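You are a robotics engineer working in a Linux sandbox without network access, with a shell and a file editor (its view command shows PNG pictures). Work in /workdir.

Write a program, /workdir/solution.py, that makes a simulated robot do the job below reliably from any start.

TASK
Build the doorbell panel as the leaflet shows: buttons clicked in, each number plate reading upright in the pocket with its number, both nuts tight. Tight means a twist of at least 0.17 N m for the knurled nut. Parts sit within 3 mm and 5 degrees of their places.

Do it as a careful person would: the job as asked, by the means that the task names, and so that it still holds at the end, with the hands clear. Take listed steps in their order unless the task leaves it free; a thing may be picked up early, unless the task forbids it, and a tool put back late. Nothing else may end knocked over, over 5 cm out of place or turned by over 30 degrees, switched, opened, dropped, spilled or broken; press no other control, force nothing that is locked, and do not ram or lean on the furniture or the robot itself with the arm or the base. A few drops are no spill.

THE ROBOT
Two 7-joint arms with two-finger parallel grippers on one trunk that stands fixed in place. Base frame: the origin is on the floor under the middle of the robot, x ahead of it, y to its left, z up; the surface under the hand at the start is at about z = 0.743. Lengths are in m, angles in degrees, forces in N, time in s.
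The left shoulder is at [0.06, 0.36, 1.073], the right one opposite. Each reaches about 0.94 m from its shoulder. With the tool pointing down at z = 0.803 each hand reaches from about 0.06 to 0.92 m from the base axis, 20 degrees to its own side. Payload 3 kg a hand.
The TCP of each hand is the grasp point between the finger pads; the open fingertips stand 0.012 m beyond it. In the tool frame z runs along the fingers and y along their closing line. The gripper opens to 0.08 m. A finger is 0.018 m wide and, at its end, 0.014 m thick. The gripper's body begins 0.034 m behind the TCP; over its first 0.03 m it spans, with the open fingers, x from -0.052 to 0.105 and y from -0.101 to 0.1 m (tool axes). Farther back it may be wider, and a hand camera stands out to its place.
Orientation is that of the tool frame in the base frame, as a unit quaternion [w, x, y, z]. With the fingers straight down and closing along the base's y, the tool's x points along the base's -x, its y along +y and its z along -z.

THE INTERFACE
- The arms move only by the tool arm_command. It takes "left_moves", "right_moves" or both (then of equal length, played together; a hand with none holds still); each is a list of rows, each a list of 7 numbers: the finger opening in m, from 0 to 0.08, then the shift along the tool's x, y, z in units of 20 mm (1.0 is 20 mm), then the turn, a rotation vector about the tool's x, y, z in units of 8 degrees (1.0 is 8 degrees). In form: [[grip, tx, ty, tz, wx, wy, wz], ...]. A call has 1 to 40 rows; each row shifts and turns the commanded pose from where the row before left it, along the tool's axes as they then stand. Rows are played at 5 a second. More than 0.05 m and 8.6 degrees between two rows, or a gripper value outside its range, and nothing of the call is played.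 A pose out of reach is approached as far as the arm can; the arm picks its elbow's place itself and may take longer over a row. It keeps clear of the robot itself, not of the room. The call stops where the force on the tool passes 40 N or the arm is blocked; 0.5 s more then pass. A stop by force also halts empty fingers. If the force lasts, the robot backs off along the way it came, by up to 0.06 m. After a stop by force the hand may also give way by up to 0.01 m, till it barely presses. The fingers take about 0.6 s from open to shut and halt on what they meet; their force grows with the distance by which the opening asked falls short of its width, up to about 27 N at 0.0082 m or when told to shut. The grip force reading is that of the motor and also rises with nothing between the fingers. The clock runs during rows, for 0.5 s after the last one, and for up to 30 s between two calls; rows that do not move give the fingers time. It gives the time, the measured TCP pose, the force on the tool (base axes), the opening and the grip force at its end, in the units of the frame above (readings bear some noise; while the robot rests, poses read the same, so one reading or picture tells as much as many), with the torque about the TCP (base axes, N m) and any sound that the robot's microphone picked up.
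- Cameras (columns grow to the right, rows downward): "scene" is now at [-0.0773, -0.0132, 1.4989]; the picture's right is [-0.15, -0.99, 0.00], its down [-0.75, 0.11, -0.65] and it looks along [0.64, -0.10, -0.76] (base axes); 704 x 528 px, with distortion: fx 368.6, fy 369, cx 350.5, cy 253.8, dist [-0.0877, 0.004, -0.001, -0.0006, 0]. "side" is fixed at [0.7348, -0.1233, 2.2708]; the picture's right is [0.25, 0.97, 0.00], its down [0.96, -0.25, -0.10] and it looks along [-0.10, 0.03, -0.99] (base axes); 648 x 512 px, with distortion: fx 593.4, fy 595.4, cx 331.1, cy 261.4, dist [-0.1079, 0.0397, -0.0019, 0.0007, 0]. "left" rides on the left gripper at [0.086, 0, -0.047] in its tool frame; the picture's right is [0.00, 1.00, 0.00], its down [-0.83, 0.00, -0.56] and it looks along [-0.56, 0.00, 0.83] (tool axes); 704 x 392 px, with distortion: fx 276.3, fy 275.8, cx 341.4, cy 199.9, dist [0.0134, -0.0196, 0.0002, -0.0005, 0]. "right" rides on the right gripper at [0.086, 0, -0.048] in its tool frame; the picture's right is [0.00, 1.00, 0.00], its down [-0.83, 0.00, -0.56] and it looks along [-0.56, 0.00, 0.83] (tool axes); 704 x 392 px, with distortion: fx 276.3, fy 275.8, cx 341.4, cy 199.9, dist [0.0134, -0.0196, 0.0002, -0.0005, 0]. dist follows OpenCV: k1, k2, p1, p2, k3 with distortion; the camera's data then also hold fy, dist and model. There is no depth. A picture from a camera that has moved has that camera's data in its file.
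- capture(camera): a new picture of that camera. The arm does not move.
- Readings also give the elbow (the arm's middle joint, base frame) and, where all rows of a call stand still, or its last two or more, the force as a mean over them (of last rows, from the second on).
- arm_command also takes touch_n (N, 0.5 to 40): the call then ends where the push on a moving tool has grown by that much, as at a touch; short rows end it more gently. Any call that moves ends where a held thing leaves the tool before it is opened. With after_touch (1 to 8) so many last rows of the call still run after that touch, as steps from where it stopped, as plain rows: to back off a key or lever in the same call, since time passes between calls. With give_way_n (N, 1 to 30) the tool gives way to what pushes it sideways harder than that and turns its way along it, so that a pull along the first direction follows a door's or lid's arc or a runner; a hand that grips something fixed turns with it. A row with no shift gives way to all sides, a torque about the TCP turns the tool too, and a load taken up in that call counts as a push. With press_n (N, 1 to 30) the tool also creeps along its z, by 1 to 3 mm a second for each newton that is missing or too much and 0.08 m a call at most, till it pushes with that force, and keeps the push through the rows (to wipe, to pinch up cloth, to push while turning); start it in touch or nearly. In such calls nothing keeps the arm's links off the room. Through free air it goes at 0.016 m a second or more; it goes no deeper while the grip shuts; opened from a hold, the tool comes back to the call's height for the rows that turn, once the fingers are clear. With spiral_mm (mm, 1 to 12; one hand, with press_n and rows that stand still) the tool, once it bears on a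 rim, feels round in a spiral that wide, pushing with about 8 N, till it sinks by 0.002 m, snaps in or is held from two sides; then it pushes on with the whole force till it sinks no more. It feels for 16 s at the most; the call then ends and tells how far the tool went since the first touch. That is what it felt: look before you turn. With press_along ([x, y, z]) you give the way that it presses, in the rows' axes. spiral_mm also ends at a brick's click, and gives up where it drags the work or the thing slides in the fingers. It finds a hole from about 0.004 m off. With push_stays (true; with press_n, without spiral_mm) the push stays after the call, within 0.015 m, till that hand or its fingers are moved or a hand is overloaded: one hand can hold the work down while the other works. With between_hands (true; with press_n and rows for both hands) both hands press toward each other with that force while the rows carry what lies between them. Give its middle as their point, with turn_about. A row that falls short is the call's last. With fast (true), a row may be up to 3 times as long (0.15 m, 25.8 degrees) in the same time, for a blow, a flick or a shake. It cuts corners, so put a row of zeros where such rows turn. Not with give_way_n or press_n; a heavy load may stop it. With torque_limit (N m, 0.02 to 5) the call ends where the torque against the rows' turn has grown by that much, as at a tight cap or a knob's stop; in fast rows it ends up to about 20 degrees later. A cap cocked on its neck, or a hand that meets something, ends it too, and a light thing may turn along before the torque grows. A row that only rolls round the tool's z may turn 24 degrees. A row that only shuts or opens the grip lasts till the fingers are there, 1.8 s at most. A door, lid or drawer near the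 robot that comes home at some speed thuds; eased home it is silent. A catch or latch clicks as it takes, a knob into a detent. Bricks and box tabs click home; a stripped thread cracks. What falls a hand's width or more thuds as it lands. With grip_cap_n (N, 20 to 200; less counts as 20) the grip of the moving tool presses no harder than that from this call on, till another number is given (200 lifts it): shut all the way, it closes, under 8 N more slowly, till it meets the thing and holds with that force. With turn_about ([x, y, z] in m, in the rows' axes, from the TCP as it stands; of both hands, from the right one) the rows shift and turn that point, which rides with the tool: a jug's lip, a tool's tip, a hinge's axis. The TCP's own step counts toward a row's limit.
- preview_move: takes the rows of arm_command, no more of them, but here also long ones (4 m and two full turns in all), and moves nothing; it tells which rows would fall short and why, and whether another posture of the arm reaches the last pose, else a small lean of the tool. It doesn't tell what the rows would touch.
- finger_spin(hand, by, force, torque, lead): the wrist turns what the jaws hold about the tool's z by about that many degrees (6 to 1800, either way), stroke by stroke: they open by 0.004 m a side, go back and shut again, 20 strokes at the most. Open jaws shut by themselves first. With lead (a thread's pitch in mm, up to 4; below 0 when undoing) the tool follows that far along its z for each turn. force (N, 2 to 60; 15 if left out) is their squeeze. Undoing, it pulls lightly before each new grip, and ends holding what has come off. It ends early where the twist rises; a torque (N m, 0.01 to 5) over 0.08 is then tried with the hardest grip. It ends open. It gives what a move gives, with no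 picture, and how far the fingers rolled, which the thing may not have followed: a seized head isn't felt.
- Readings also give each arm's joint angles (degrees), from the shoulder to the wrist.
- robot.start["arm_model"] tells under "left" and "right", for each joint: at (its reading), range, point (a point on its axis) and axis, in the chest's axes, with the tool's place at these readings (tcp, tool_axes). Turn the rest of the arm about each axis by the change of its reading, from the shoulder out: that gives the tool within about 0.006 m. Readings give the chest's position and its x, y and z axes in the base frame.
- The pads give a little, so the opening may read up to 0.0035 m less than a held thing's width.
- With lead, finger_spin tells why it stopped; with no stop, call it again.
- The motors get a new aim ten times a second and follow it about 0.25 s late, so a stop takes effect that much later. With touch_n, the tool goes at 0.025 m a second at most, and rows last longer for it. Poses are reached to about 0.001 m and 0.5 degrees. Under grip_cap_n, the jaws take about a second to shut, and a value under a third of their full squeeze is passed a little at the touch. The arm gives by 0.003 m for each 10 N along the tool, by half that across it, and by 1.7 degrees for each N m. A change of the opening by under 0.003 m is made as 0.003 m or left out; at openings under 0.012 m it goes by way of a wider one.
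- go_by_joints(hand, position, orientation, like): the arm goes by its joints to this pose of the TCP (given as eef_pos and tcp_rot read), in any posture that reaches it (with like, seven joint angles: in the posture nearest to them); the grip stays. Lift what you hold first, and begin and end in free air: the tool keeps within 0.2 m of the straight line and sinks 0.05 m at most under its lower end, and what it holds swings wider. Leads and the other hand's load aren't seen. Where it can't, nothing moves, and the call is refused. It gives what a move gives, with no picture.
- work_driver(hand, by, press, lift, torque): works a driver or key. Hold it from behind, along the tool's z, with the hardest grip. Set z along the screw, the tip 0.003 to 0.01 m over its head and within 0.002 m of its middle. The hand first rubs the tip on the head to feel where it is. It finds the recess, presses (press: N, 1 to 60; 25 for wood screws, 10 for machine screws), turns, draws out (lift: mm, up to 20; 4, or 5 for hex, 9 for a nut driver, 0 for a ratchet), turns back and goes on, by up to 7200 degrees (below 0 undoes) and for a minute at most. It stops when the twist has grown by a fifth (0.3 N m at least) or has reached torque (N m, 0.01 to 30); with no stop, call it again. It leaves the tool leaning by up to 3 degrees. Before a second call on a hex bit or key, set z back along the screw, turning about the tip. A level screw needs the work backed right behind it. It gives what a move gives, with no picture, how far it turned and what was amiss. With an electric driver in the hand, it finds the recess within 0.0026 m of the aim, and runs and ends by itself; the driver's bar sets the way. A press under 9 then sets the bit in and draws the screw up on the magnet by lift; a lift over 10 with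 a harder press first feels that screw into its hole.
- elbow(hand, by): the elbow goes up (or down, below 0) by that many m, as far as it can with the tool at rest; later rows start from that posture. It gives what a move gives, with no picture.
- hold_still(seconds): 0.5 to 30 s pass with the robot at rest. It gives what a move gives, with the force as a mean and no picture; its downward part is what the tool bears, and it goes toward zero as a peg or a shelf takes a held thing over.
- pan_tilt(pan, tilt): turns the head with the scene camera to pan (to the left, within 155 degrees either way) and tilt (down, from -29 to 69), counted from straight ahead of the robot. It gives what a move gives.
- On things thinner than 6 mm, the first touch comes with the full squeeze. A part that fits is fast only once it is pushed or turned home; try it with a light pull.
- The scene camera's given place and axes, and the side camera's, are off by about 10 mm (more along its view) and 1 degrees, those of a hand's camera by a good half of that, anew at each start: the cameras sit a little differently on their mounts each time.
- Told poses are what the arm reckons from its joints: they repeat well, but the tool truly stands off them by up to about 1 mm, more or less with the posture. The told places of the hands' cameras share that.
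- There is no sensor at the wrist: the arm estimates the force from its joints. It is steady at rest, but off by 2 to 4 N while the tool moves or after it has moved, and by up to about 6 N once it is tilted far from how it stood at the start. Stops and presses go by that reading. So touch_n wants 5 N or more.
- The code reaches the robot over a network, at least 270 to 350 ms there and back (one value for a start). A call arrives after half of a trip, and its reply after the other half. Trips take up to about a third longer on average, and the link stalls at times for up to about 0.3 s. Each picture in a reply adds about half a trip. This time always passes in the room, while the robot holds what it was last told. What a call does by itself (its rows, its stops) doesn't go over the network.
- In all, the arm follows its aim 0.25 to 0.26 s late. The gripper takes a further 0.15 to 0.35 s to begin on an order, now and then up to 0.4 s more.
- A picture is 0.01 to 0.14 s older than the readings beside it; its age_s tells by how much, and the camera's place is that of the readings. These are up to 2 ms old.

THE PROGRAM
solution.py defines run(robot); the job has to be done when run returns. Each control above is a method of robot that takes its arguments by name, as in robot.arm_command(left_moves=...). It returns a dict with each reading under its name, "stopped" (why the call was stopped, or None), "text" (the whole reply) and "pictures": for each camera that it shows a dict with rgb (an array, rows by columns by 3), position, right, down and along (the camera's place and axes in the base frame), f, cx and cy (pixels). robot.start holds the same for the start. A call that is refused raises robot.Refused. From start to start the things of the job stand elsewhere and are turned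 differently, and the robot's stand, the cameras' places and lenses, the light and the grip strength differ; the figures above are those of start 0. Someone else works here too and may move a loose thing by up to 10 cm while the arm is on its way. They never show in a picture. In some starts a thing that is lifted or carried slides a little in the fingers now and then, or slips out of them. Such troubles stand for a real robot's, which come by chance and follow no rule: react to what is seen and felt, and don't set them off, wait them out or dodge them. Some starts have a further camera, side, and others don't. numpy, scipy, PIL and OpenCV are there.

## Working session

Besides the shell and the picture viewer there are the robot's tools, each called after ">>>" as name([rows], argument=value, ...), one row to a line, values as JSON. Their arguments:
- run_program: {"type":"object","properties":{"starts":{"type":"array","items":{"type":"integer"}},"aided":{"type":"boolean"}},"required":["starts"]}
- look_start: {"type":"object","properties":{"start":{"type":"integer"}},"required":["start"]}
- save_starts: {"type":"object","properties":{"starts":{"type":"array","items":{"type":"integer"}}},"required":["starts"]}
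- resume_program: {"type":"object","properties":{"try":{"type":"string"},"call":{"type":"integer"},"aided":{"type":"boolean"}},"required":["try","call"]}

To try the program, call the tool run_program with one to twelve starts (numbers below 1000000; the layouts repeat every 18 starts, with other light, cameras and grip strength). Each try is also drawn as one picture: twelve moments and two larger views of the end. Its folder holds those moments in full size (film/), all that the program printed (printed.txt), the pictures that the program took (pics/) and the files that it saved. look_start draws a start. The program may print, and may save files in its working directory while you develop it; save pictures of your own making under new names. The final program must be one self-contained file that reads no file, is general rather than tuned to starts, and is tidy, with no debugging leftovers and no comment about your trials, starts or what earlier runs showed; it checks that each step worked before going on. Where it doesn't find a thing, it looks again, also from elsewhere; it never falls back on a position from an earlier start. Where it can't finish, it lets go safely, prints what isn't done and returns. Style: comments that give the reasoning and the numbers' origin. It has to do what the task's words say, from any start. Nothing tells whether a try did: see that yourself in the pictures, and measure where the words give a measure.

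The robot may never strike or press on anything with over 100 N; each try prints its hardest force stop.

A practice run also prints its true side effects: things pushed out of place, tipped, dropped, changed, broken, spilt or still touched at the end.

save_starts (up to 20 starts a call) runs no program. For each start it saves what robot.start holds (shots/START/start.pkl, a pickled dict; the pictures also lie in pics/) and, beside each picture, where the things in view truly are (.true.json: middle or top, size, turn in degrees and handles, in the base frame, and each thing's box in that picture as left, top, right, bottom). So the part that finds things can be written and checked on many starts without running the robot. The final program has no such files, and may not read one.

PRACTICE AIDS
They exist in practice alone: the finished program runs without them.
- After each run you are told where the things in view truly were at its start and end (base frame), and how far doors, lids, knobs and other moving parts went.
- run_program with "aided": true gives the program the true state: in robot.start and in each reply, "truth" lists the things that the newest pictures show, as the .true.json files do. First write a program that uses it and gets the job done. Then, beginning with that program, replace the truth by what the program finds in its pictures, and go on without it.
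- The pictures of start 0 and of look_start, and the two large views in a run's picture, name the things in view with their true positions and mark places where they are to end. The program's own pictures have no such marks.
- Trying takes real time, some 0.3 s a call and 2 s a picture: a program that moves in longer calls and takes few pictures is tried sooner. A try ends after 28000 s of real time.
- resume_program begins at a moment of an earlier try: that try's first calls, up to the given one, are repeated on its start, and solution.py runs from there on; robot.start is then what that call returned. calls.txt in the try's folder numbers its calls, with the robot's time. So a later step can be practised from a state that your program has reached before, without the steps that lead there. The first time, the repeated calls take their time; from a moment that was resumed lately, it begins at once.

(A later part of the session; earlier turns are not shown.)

```bash
cd /workdir/runs/003_start0 && ls . pics film; cut -c1-1500 printed.txt | grep -v "^\[{'name"; cat calls.txt | cut -c1-200
```

```text
.:
calls.txt
film
film.png
pics
printed.txt
solution.py

film:
00_0s.png
01_7s.png
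02_7s.png
03_12s.png
04_12s.png
05_17s.png
06_17s.png
07_23s.png
08_23s.png
09_29s.png
10_29s.png
11_34s.png

pics:
000_left.json
000_left.png
000_right.json
000_right.png
000_scene.json
000_scene.png
000_side.json
000_side.png
003_right.json
003_right.png
006_right.json
006_right.png
008_right.json
008_right.png
010_right.json
010_right.png
013_right.json
013_right.png
015_right.json
015_right.png
018_right.json
018_right.png
021_right.json
021_right.png
024_right.json
024_right.png
026_right.json
026_right.png
029_right.json
029_right.png
031_left.json
031_left.png
033_left.json
033_left.png
/workdir/runs/003_start0 ['Refused', 'start']
left go [0.5  0.3  1.05] -> [0.4993, 0.3002, 1.0495] F [0.4, -1.7, -0.9] gap 0.08 None [] rot err [0.23 0.   0.  ]
3.625385284423828
{'stopped': None, 'text': "time_s: 1.9\nleft_eef_pos: [0.4993, 0.3002, 1.0495]\nleft_tcp_rot: [0.0, 0.0, 1.0, -0.002]\nleft_force: [0.4, -1.7, -0.9]\nleft_moment: [0.2, -0.04, 0.1]\nleft_finger_gap: 0.08\nleft_grasp_force: 0.0\nleft_joint angles: [17.5, -16.7, -9.5, 140.0, -3.0, 56.6, 10.1]\nleft_elbow: [0.052, 0.3771, 1.399]\nright_eef_pos: [0.5248, -0.3438, 1.0593]\nright_tcp_rot: [0.0, 0.0, 1.0, 0.0]\nright_force: [-2.0, -0.6, -2.6]\nright_moment: [0.02, -0.19, 0.04]\nright_finger_gap: 0.08\nright_grasp_force: 0.0\nright_joint angles: [1.6, -13.3, 0.4, 135.3, 0.1, 58.1, 1.9]\nright_elbow: [0.0669, -0.359, 1.4]\nleft joints allow a turn about the tool's z of: [260.0, -110.0]\nchest position: [0.0, 0.0001, 1.073]\nchest axes: [[1.0, 0.0001, 0.0], [-0.0001, 1.0, 0.0001], [0.0, -0.0001, 1.0]]\nhead pan, tilt: [-8.7, 49.5]", 'time_s': 1.9, 'left_eef_pos': [0.4993, 0.3002, 1.0495], 'left_tcp_rot': [0.0, 0.0, 1.0, -0.002], 'left_force': [0.4, -1.7, -0.9], 'left_moment': [0.2, -0.04, 0.1], 'left_finger_gap': 0.08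, 'left_grasp_force': 0.0, 'left_joint angles': [17.5, -16.7, -9.5, 140.0, -3.0, 56.6, 10.1], 'left_elbow': [0.052, 0.3771, 1.399], 'right_eef_pos': [0.5248, -0.3438, 1.0593], 'right_tcp_rot': [0.0, 0.0, 1.0, 0.0], 'right_force': [-2.0, -0.6, -2.6], 'right_moment': [0.02, -0.19, 0.04], 'right_finger_gap': 0.08, 'right_grasp_force': 0.0, 'right_joint angles': [1.6, -13.3, 0.4, 135.3, 0.1, 58.1, 1.9], 'right_elbow': [0.0669, -0.359, 1.4], "left joints allow a turn about the 
right go [ 0.72 -0.08  0.96] -> [0.7195, -0.0804, 0.9605] F [-2.4, -3.7, -1.7] gap 0.08 None [] rot err [0.   0.19 0.  ]
1.4054908752441406
{'stopped': None, 'text': 'taken', 'taken': '', 'truth': [{'name': 'round speaker', 'centre': [0.489, -0.295, 0.76], 'size': [0.046, 0.046, 0.016], 'yaw': -134.0, 'tilt': 0, 'foot_top_z': [0.752, 0.768]}, {'name': 'number plate', 'centre': [0.395, -0.563, 0.751], 'size': [0.048, 0.022, 0.016], 'yaw': -67.0, 'tilt': 0, 'foot_top_z': [0.743, 0.759]}, {'name': 'number plate', 'centre': [0.409, -0.373, 0.76], 'size': [0.048, 0.022, 0.016], 'yaw': -95.0, 'tilt': 0, 'foot_top_z': [0.752, 0.768]}, {'name': 'number plate', 'centre': [0.451, -0.557, 0.751], 'size': [0.048, 0.022, 0.016], 'yaw': -74.0, 'tilt': 0, 'foot_top_z': [0.743, 0.759]}, {'name': 'number plate', 'centre': [0.666, -0.566, 0.751], 'size': [0.048, 0.022, 0.016], 'yaw': -9.0, 'tilt': 180, 'foot_top_z': [0.743, 0.759]}, {'name': 'number plate', 'centre': [0.696, -0.455, 0.76], 'size': [0.048, 0.022, 0.016], 'yaw': -87.0, 'tilt': 0, 'foot_top_z': [0.752, 0.768]}, {'name': 'number plate', 'centre': [0.699, -0.355, 0.76], 'size': [0.048, 0.022, 0.016], 'yaw': -75.0, 'tilt': 0, 'foot_top_z': [0.752, 0.768]}, {'name': 'number plate', 'centre': [0.64, -0.423, 0.76], 'size': [0.048, 0.022, 0.016], 'yaw': 148.0, 'tilt':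 0, 'foot_top_z': [0.752, 0.768]}, {'name': 'number plate', 'centre': [0.581, -0.542, 0.755], 'size': [0.048, 0.022, 0.016], 'yaw': -152.0, 'tilt': 28, 'foot_top_z': [0.743, 0.767]}, {'name': 'face plate', 'centre': [0.518, 0.21, 0.764], 'size': [0.28, 0.16, 0.024], 'yaw': 80.0, 'tilt': 0, 'foot_top_z': [0.752,
right go [0.8  0.   0.93] -> [0.7992, 0.0, 0.9293] F [-2.5, -1.8, -1.9] gap 0.08 None [] rot err [-0.02  0.19 -0.11]
right go [0.77 0.   0.86] -> [0.7695, -0.0003, 0.8597] F [-1.5, -1.2, -2.5] gap 0.08 None [] rot err [-0.11 -0.04  0.02]
right go [ 0.8  -0.08  0.93] -> [0.7995, -0.0802, 0.9297] F [-2.7, -0.5, -0.8] gap 0.08 None [] rot err [-0.13  0.19 -0.09]
right go [ 0.77 -0.08  0.86] -> [0.7697, -0.0797, 0.8599] F [-2.7, -0.9, -0.3] gap 0.08 None [] rot err [-0.11 -0.04  0.02]
right go [ 0.8  -0.17  0.93] -> [0.8002, -0.169, 0.93] F [-3.2, -1.3, -0.5] gap 0.08 None [] rot err [0.   0.08 0.  ]
right go [ 0.77 -0.17  0.86] -> [0.7693, -0.1705, 0.8598] F [-3.5, -0.7, -1.4] gap 0.08 None [] rot err [0.   0.08 0.  ]
right go [ 0.7  -0.08  0.96] -> [0.6994, -0.0803, 0.9601] F [0.0, -1.2, -0.5] gap 0.08 None [] rot err [ 0.34 -0.23  0.  ]
right go [ 0.68 -0.1   0.93] -> [0.6796, -0.1008, 0.9298] F [-0.1, -1.4, -2.2] gap 0.08 None [] rot err [-0.11  0.08 -0.03]
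right go [ 0.66 -0.1   0.86] -> [0.6596, -0.1009, 0.8595] F [-2.1, -1.0, -1.1] gap 0.08 None [] rot err [0.   0.04 0.  ]
right go [ 0.62 -0.4   0.95] -> [0.6199, -0.4001, 0.9501] F [-1.9, 0.2, -0.8] gap 0.08 None [] rot err [ 0.03  0.08 -0.11]
right go [ 0.62 -0.38  0.83] -> [0.62, -0.3802, 0.83] F [-2.0, -2.1, -0.9] gap 0.08 None [] rot err [0.11 0.34 0.11]
left go [0.6  0.21 0.93] -> [0.6003, 0.2095, 0.9303] F [-0.1, -0.7, 1.3] gap 0.08 None [] rot err [0.22 0.19 0.07]
left go [0.74 0.28 0.86] -> [0.7394, 0.2795, 0.86] F [-0.7, -1.5, 0.5] gap 0.08 None [] rot err [0.23 0.34 0.11]
1 1.9 s arm_command
2 4.6 s arm_command
3 5.0 s capture
4 6.9 s arm_command
5 7.3 s capture
6 8.7 s arm_command
7 9.0 s capture
8 10.6 s arm_command
9 10.9 s capture
10 12.3 s arm_command
11 12.7 s capture
12 15.0 s arm_command
13 15.3 s capture
14 17.5 s arm_command
15 17.8 s capture
16 19.6 s arm_command
17 21.6 s arm_command
18 21.9 s capture
19 23.4 s arm_command
20 23.7 s capture
21 26.3 s arm_command
22 26.7 s capture
23 28.6 s arm_command
24 29.0 s capture
25 31.0 s arm_command
26 31.3 s capture
27 33.3 s arm_command
28 33.6 s capture
```

View /workdir/runs/003_start0/film.png

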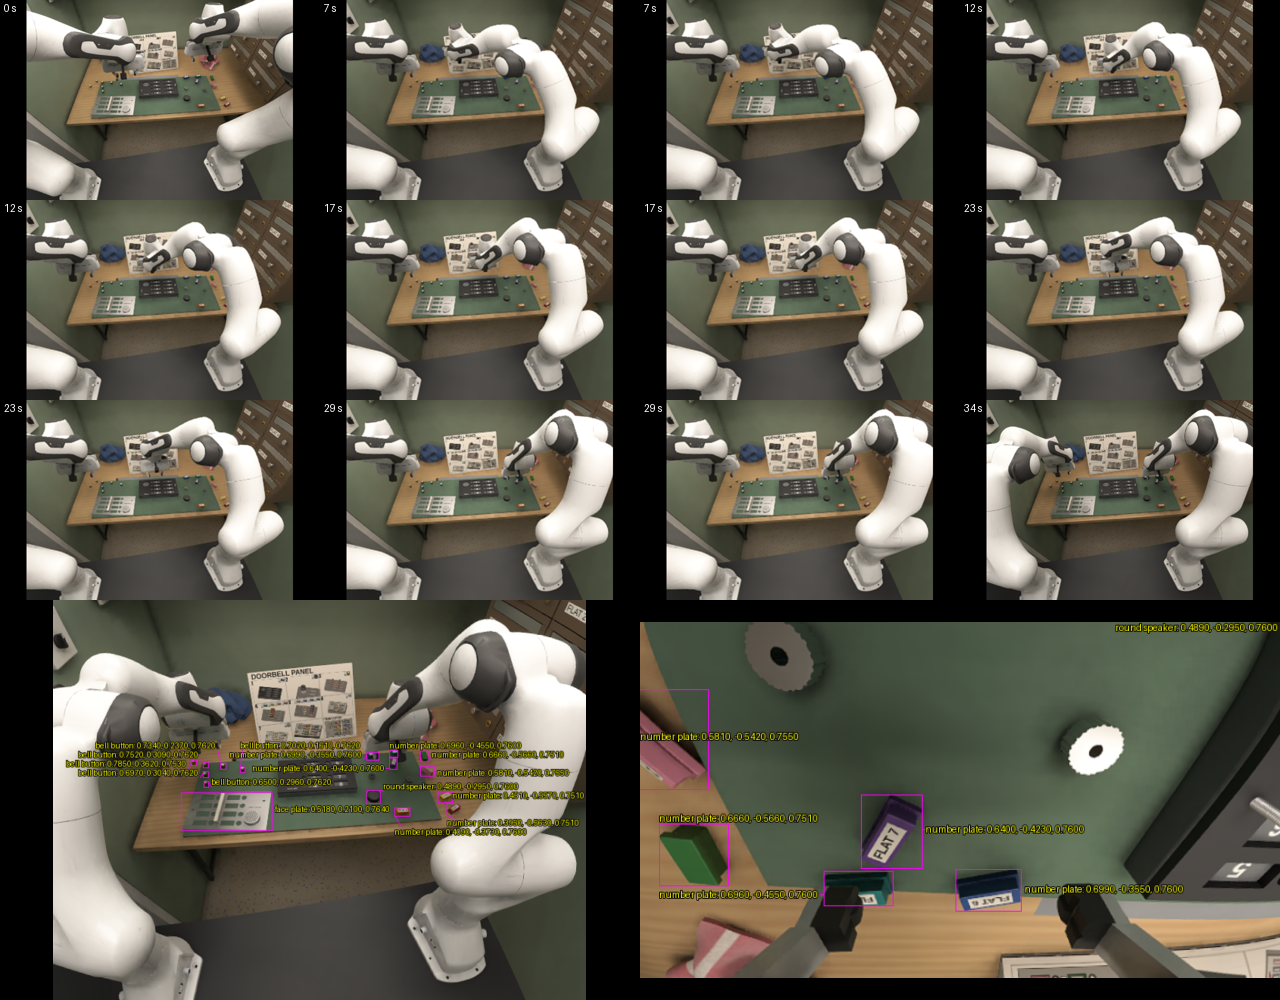

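```bash
cd /workdir && cat > dev/mont.py <<'EOF'
import sys,cv2,numpy as np
# usage: mont.py out cols scale rot files...
out,cols,sc,rot=sys.argv[1],int(sys.argv[2]),float(sys.argv[3]),int(sys.argv[4])
ims=[]
for f in sys.argv[5:]:
    im=cv2.imread(f)
    if rot: im=im[::-1,::-1]
    im=cv2.resize(im,None,fx=sc,fy=sc,interpolation=cv2.INTER_CUBIC if sc>1 else cv2.INTER_AREA)
    t='/'.join(f.split('/')[-3:]).replace('pics/','').replace('.png','').replace('runs/','')
    cv2.putText(im,t,(3,12),0,0.42,(0,0,0),3);cv2.putText(im,t,(3,12),0,0.42,(0,255,255),1)
    ims.append(im)
h=max(i.shape[0] for i in ims);w=max(i.shape[1] for i in ims)
ims=[cv2.copyMakeBorder(i,0,h-i.shape[0],0,w-i.shape[1],0) for i in ims]
while len(ims)%cols: ims.append(np.zeros_like(ims[0]))
cv2.imwrite(out,np.vstack([np.hstack(ims[i:i+cols]) for i in range(0,len(ims),cols)]))
EOF
P=runs/003_start0/pics; python3 dev/mont.py tmp/a.png 2 1.4 1 $P/003_right.png $P/006_right.png $P/010_right.png $P/015_right.png  $P/008_right.png $P/018_right.png
```

```text
(no output)
```

View /workdir/tmp/a.png

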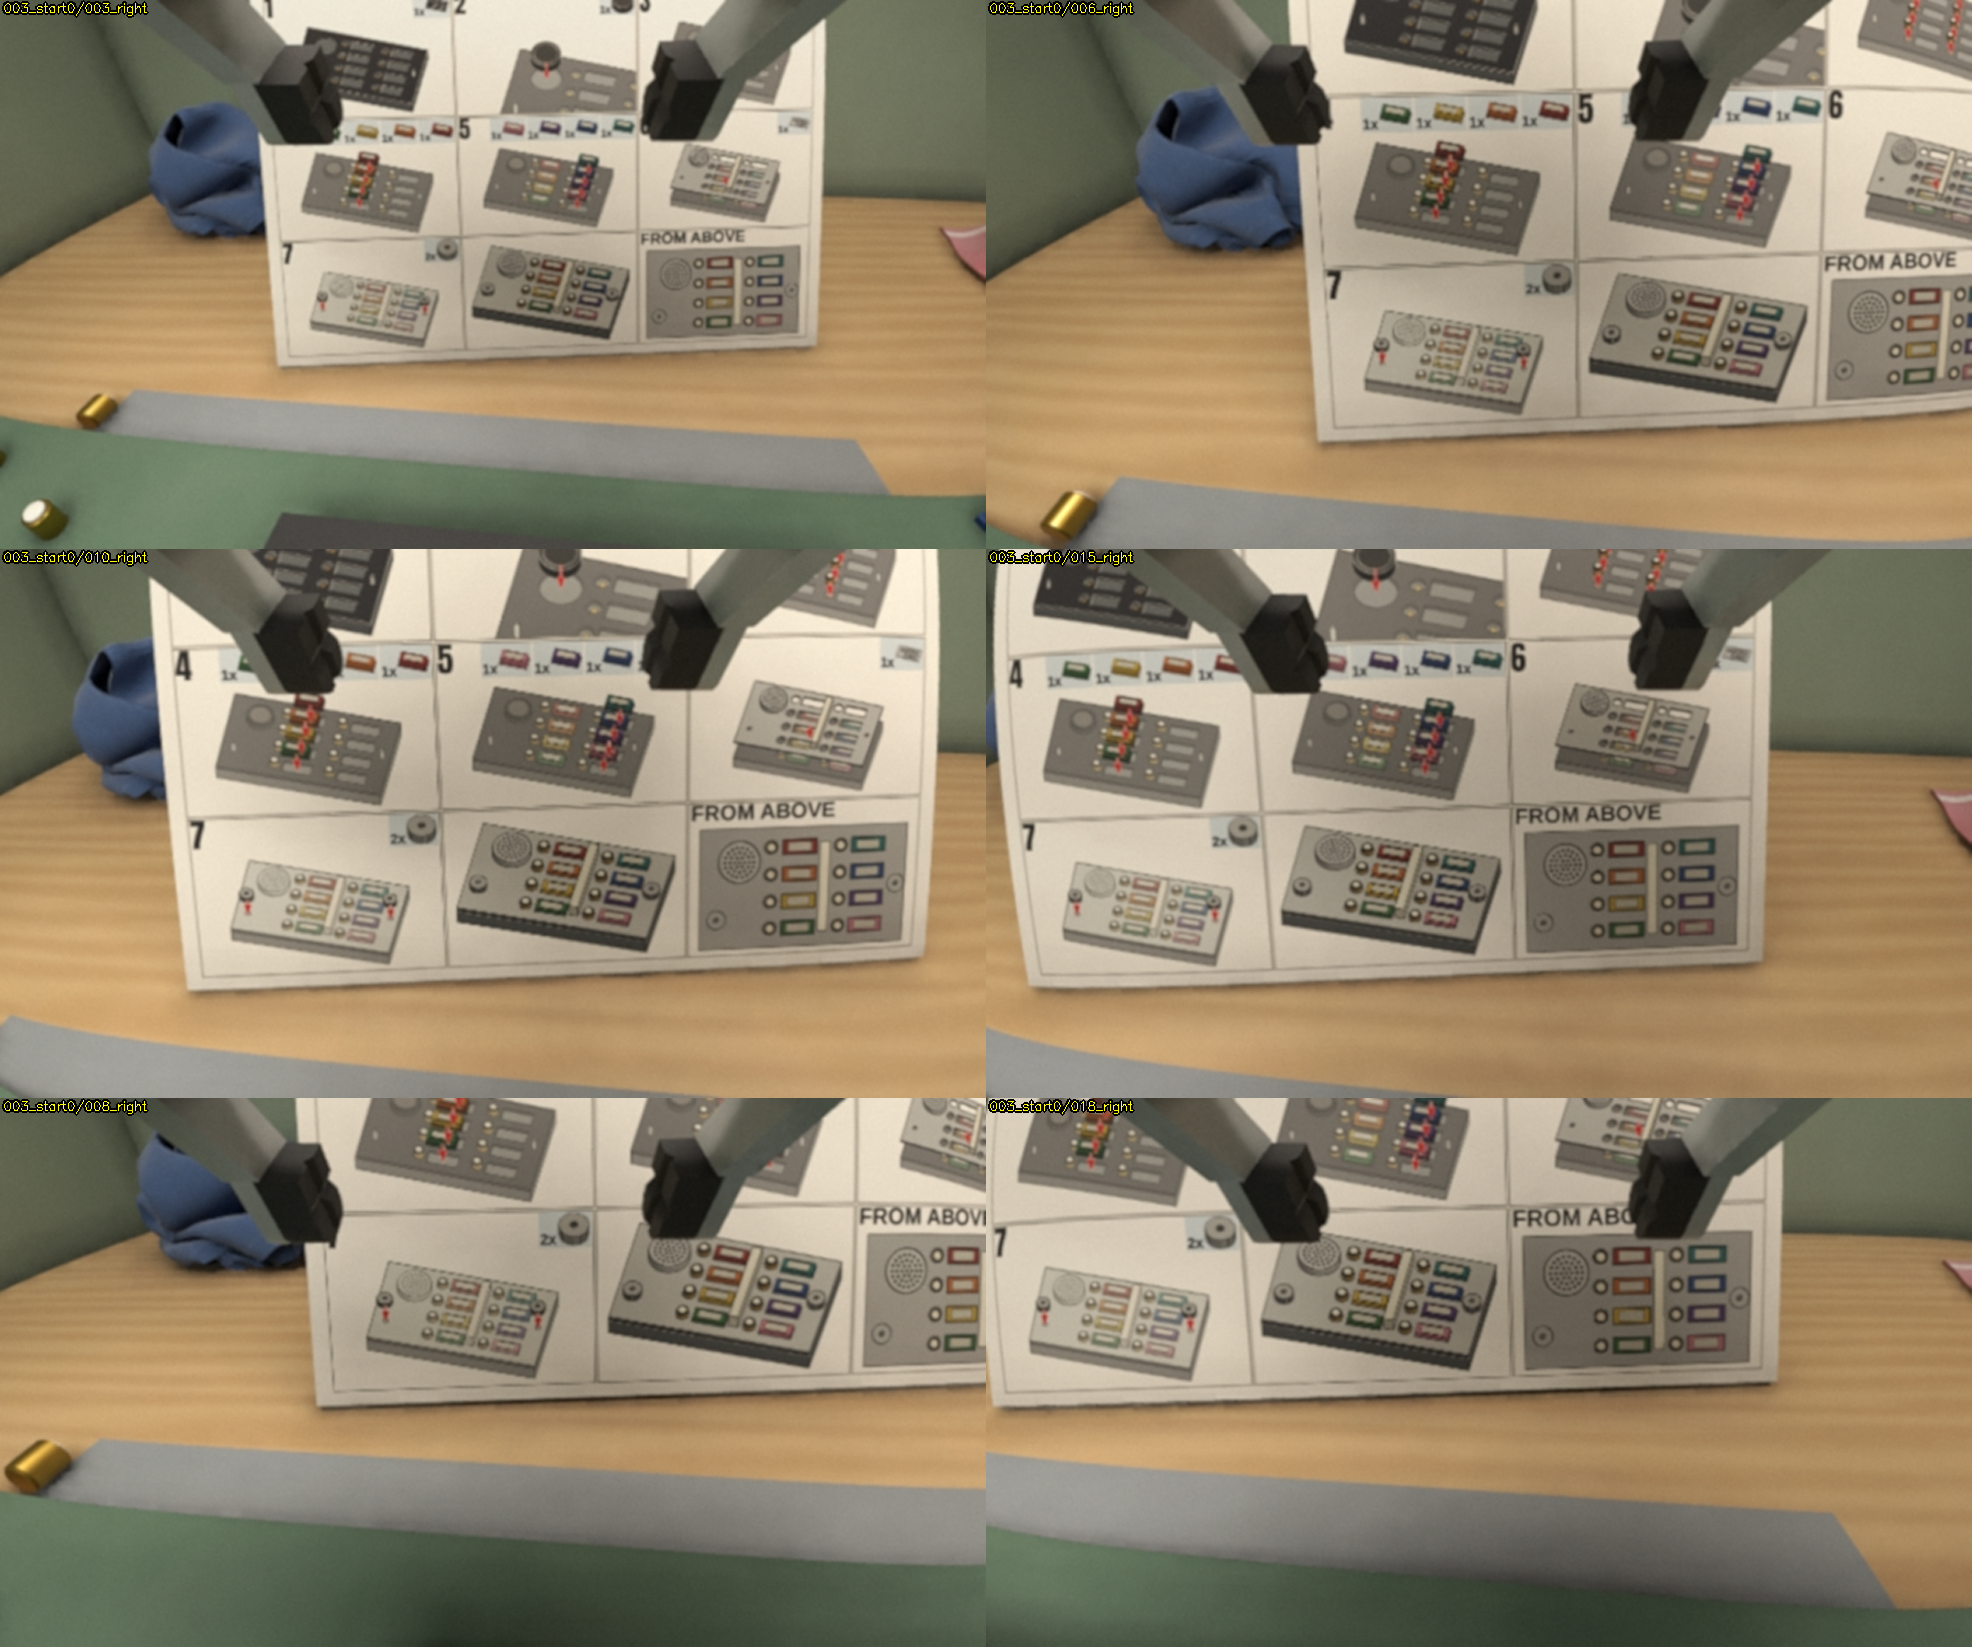

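```bash
cd /workdir && P=runs/003_start0/pics; python3 dev/mont.py tmp/a.png 2 1.4 1 $P/021_right.png $P/024_right.png $P/026_right.png $P/029_right.png  $P/031_left.png $P/033_left.png
```

```text
(no output)
```

View /workdir/tmp/a.png

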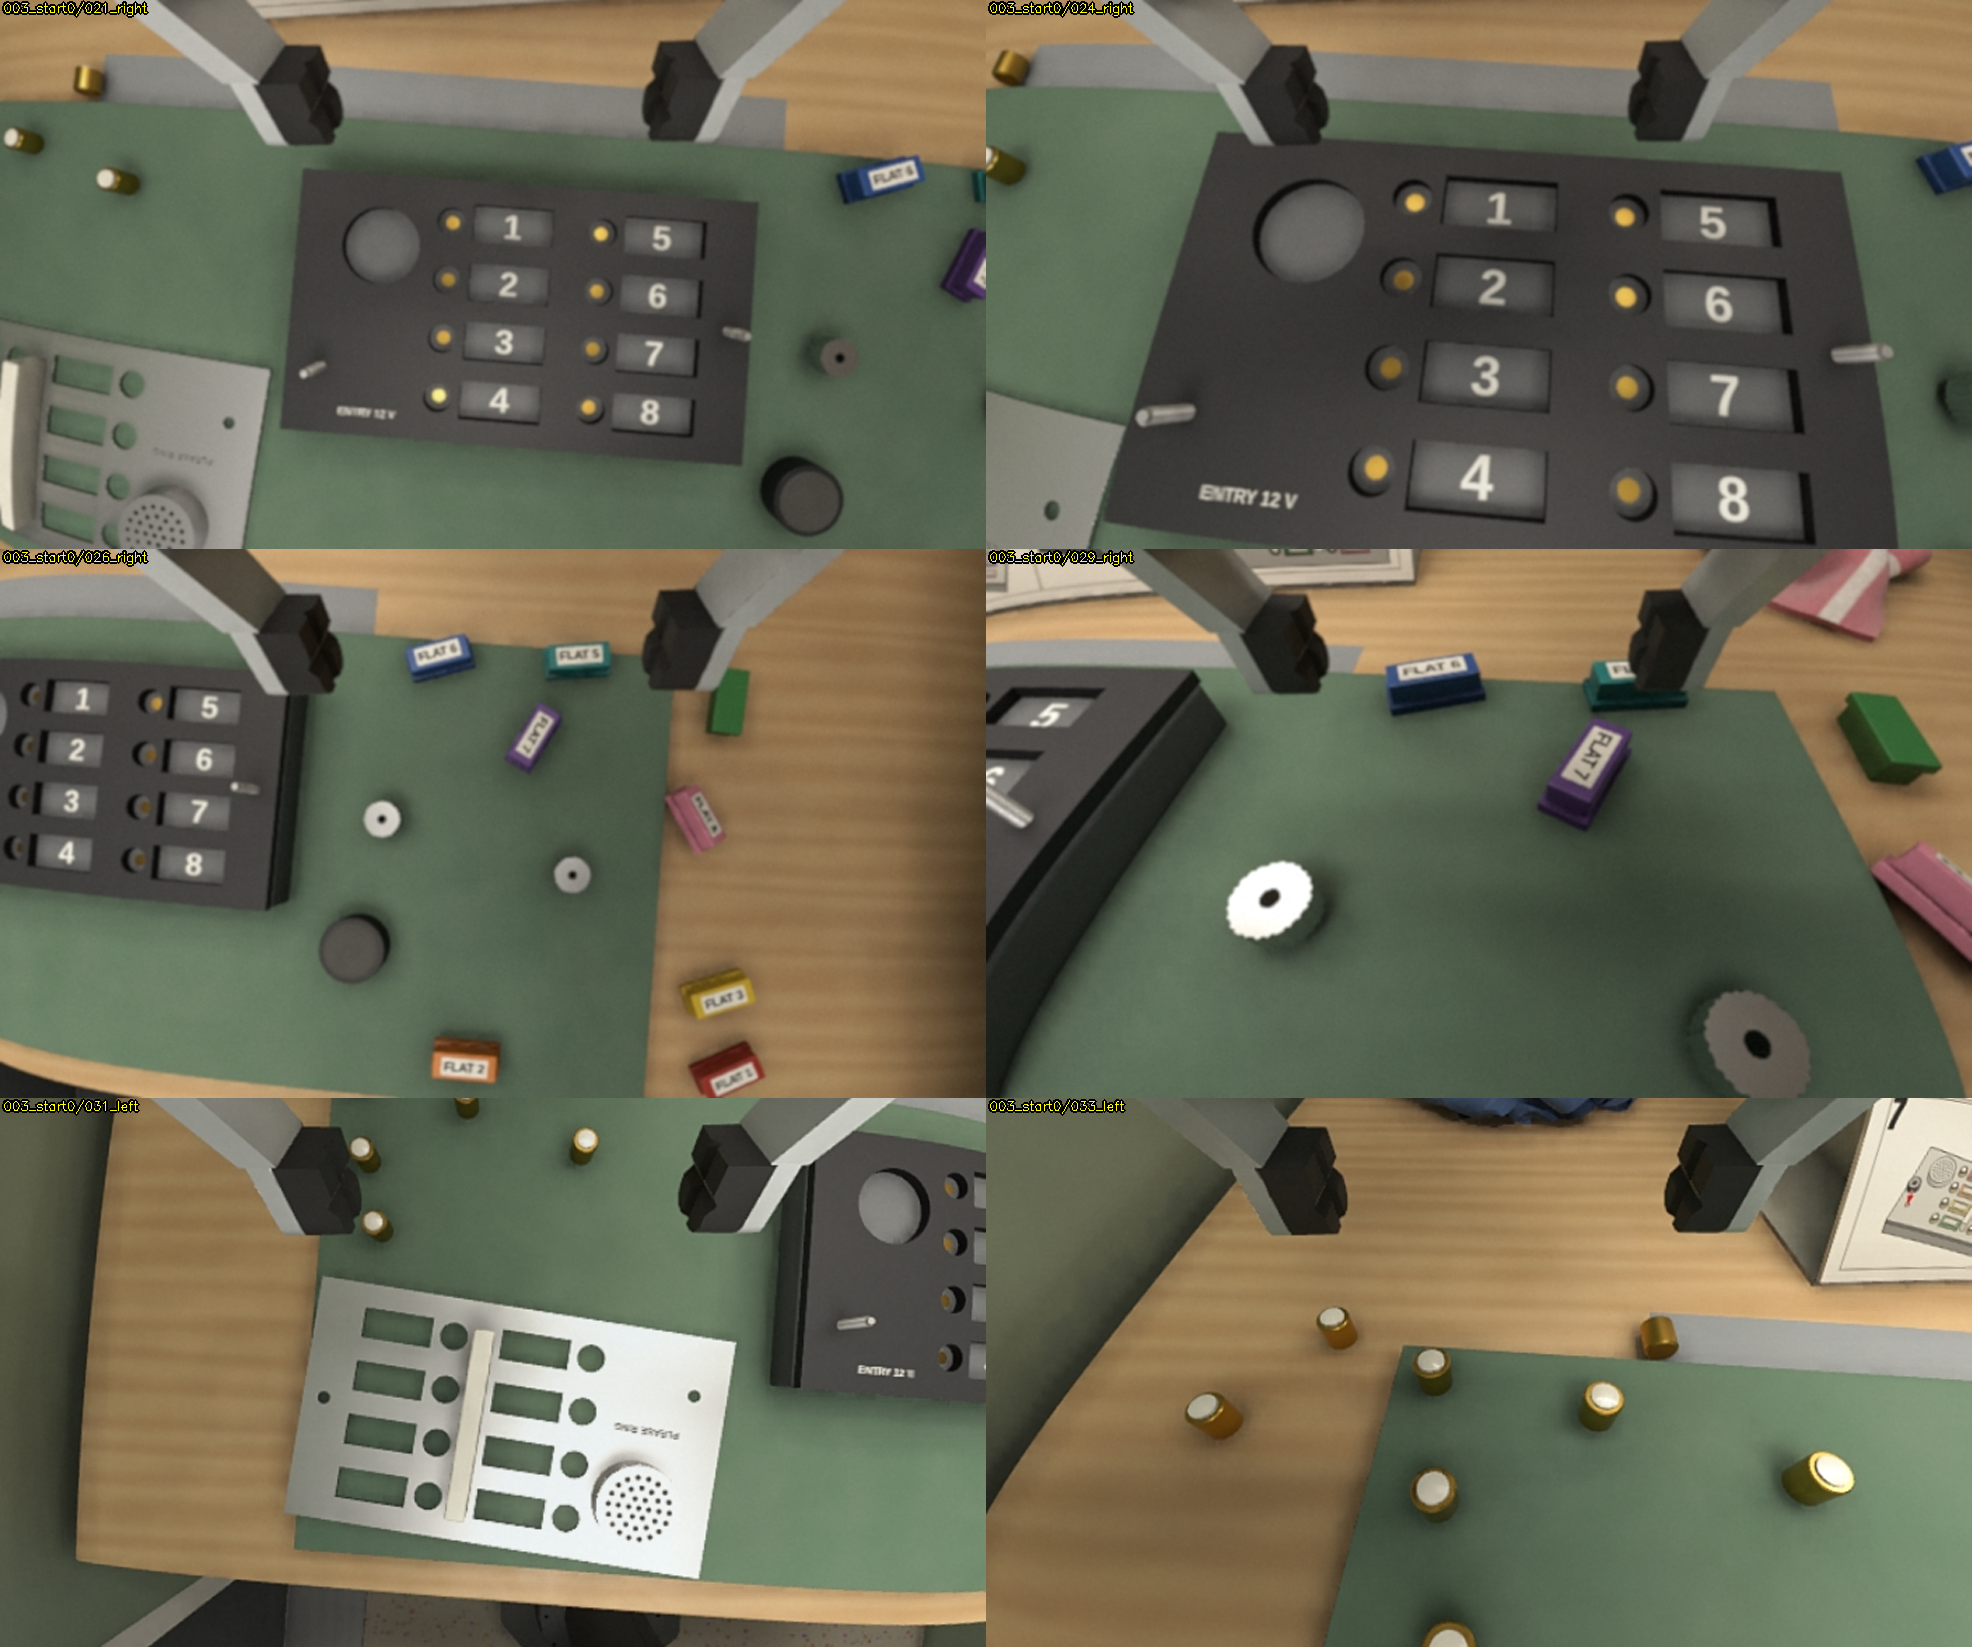

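```bash
cd /workdir && python3 dev/mont.py tmp/a.png 4 0.7 1 $(for s in 1 2 3 4 6 8 10 11 12 13 15 16; do echo shots/$s/pics/000_left.png shots/$s/pics/000_right.png; done); python3 - <<'EOF'
import json,numpy as np
for s in range(18):
    T={}
    for c in ['scene','left','right','side']:
        d=json.load(open(f'/workdir/shots/{s}/pics/000_{c}.true.json'))
        for t in d['things']: T[(t['name'],tuple(t['centre']))]=t
    fp=[t for t in T.values() if t['name']=='face plate'][0]
    b=np.array([t['centre'] for t in T.values() if t['name']=='bell button'])
    p=np.array([t['centre'] for t in T.values() if t['name']=='number plate'])
    print(s,'fp',fp['centre'],fp['yaw'],'btn',b.min(0)[:2],b.max(0)[:2],'plates',p.min(0)[:2],p.max(0)[:2])
EOF
```

```text
0 fp [0.518, 0.21, 0.764] 80.0 btn [0.65  0.161] [0.785 0.362] plates [ 0.395 -0.566] [ 0.699 -0.355]
1 fp [0.501, 0.293, 0.756] -84.0 btn [0.616 0.311] [0.732 0.472] plates [ 0.508 -0.416] [ 0.785 -0.201]
2 fp [0.464, 0.349, 0.757] -85.0 btn [0.518 0.275] [0.699 0.525] plates [ 0.465 -0.427] [ 0.719 -0.168]
3 fp [0.627, 0.209, 0.761] -97.0 btn [0.739 0.191] [0.841 0.415] plates [ 0.518 -0.55 ] [ 0.757 -0.326]
4 fp [0.466, 0.416, 0.769] -87.0 btn [0.571 0.38 ] [0.689 0.562] plates [ 0.443 -0.361] [ 0.721 -0.073]
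5 fp [0.526, 0.336, 0.77] -84.0 btn [0.632 0.309] [0.757 0.463] plates [ 0.518 -0.359] [ 0.811 -0.144]
6 fp [0.555, 0.311, 0.753] -85.0 btn [0.661 0.264] [0.793 0.445] plates [ 0.53  -0.474] [ 0.815 -0.201]
7 fp [0.551, 0.283, 0.753] -93.0 btn [0.665 0.222] [0.767 0.411] plates [ 0.444 -0.471] [ 0.708 -0.25 ]
8 fp [0.545, 0.375, 0.754] -89.0 btn [0.673 0.326] [0.789 0.574] plates [ 0.492 -0.409] [ 0.776 -0.169]
9 fp [0.594, 0.468, 0.756] -84.0 btn [0.693 0.396] [0.811 0.613] plates [ 0.616 -0.296] [ 0.872 -0.003]
10 fp [0.528, 0.308, 0.76] -83.0 btn [0.638 0.29 ] [0.783 0.492] plates [ 0.526 -0.444] [ 0.784 -0.21 ]
11 fp [0.511, 0.254, 0.756] -96.0 btn [0.619 0.157] [0.727 0.36 ] plates [ 0.414 -0.524] [ 0.655 -0.288]
12 fp [0.499, 0.342, 0.77] -92.0 btn [0.649 0.246] [0.732 0.477] plates [ 0.444 -0.428] [ 0.711 -0.16 ]
13 fp [0.645, -0.254, 0.755] -133.0 btn [ 0.734 -0.429] [ 0.837 -0.217] plates [ 0.174 -0.927] [ 0.422 -0.657]
14 fp [0.455, 0.438, 0.758] -83.0 btn [0.569 0.446] [0.802 0.615] plates [ 0.53  -0.311] [ 0.75  -0.039]
15 fp [0.63, 0.396, 0.77] -90.0 btn [0.741 0.303] [0.855 0.519] plates [ 0.605 -0.374] [ 0.855 -0.107]
16 fp [0.541, 0.398, 0.754] -85.0 btn [0.637 0.472] [0.762 0.615] plates [ 0.598 -0.315] [ 0.8   -0.103]
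17 fp [0.483, 0.29, 0.755] -87.0 btn [0.593 0.308] [0.704 0.479] plates [ 0.462 -0.421] [ 0.723 -0.208]
```

View /workdir/tmp/a.png

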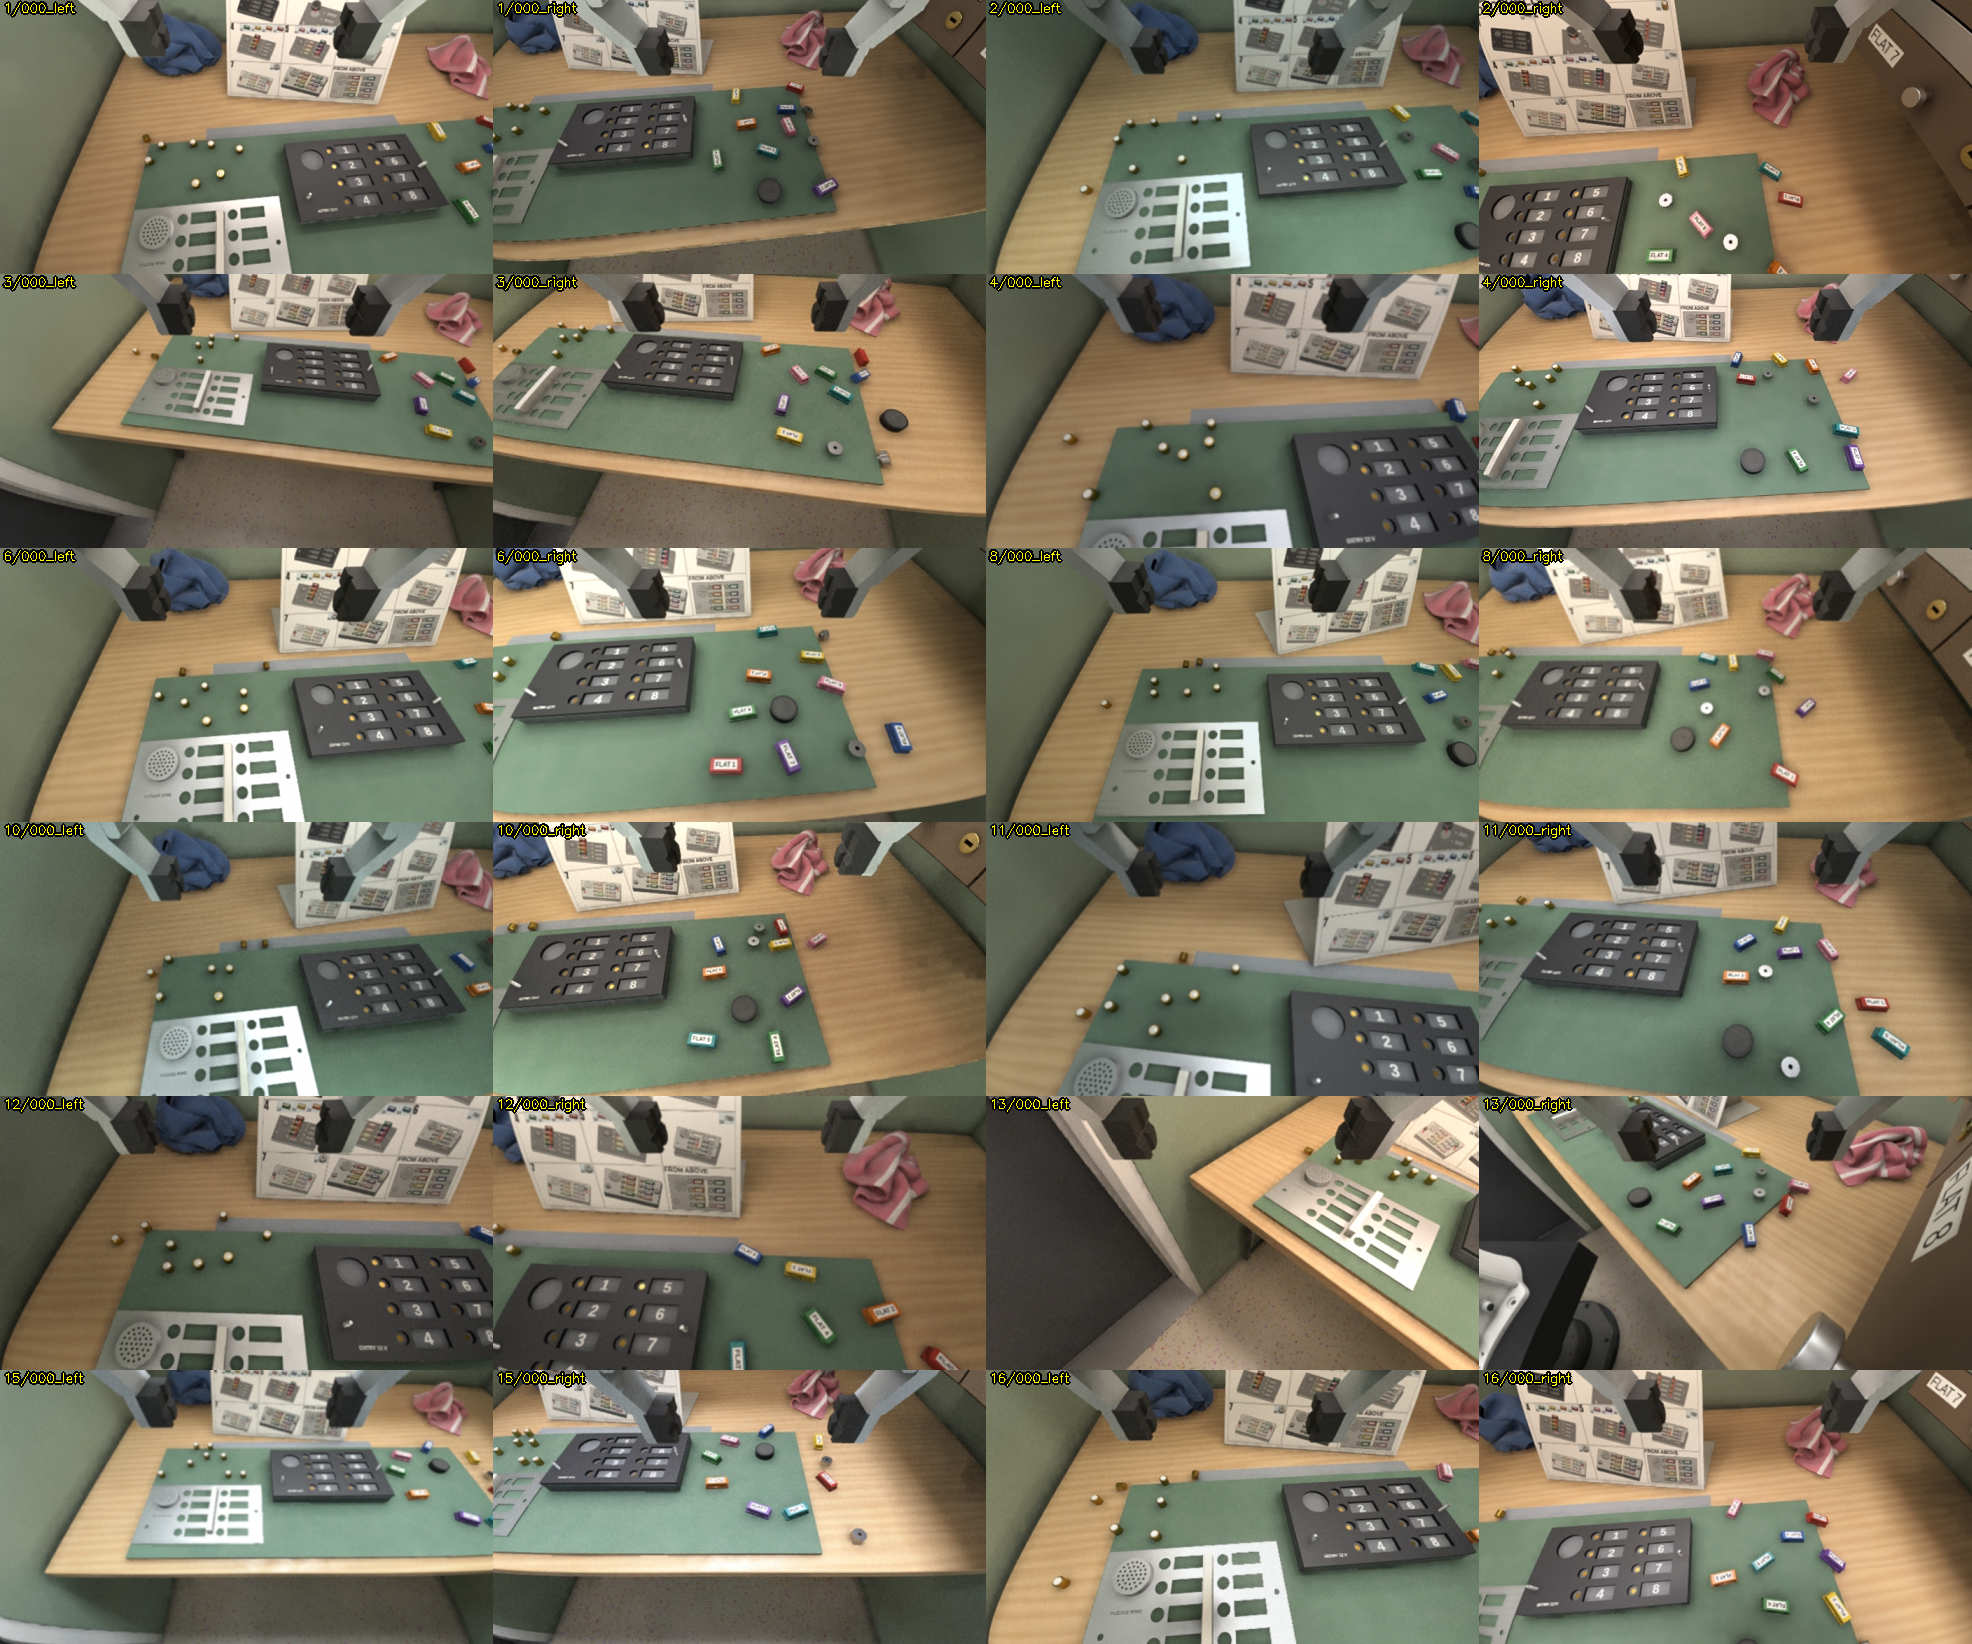

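>>> save_starts(starts=[18,19,20,21,31,49,67,36,54,34,1000,1001,5000,5001,99999])

```text
shots/18: start.pkl, pics/000_scene.true.json, pics/000_right.true.json, pics/000_left.true.json, pics/000_side.true.json
shots/19: start.pkl, pics/000_scene.true.json, pics/000_right.true.json, pics/000_left.true.json, pics/000_side.true.json
shots/20: start.pkl, pics/000_scene.true.json, pics/000_right.true.json, pics/000_left.true.json, pics/000_side.true.json
shots/21: start.pkl, pics/000_scene.true.json, pics/000_right.true.json, pics/000_left.true.json, pics/000_side.true.json
shots/31: start.pkl, pics/000_scene.true.json, pics/000_right.true.json, pics/000_left.true.json, pics/000_side.true.json
shots/49: start.pkl, pics/000_scene.true.json, pics/000_right.true.json, pics/000_left.true.json, pics/000_side.true.json
shots/67: start.pkl, pics/000_scene.true.json, pics/000_right.true.json, pics/000_left.true.json, pics/000_side.true.json
shots/36: start.pkl, pics/000_scene.true.json, pics/000_right.true.json, pics/000_left.true.json, pics/000_side.true.json
shots/54: start.pkl, pics/000_scene.true.json, pics/000_right.true.json, pics/000_left.true.json, pics/000_side.true.json
shots/34: start.pkl, pics/000_scene.true.json, pics/000_right.true.json, pics/000_left.true.json, pics/000_side.true.json
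shots/1000: start.pkl, pics/000_scene.true.json, pics/000_right.true.json, pics/000_left.true.json, pics/000_side.true.json
shots/1001: start.pkl, pics/000_scene.true.json, pics/000_right.true.json, pics/000_left.true.json, pics/000_side.true.json
shots/5000: start.pkl, pics/000_scene.true.json, pics/000_right.true.json, pics/000_left.true.json, pics/000_side.true.json
shots/5001: start.pkl, pics/000_scene.true.json, pics/000_right.true.json, pics/000_left.true.json, pics/000_side.true.json
shots/99999: start.pkl, pics/000_scene.true.json, pics/000_right.true.json, pics/000_left.true.json, pics/000_side.true.json
```

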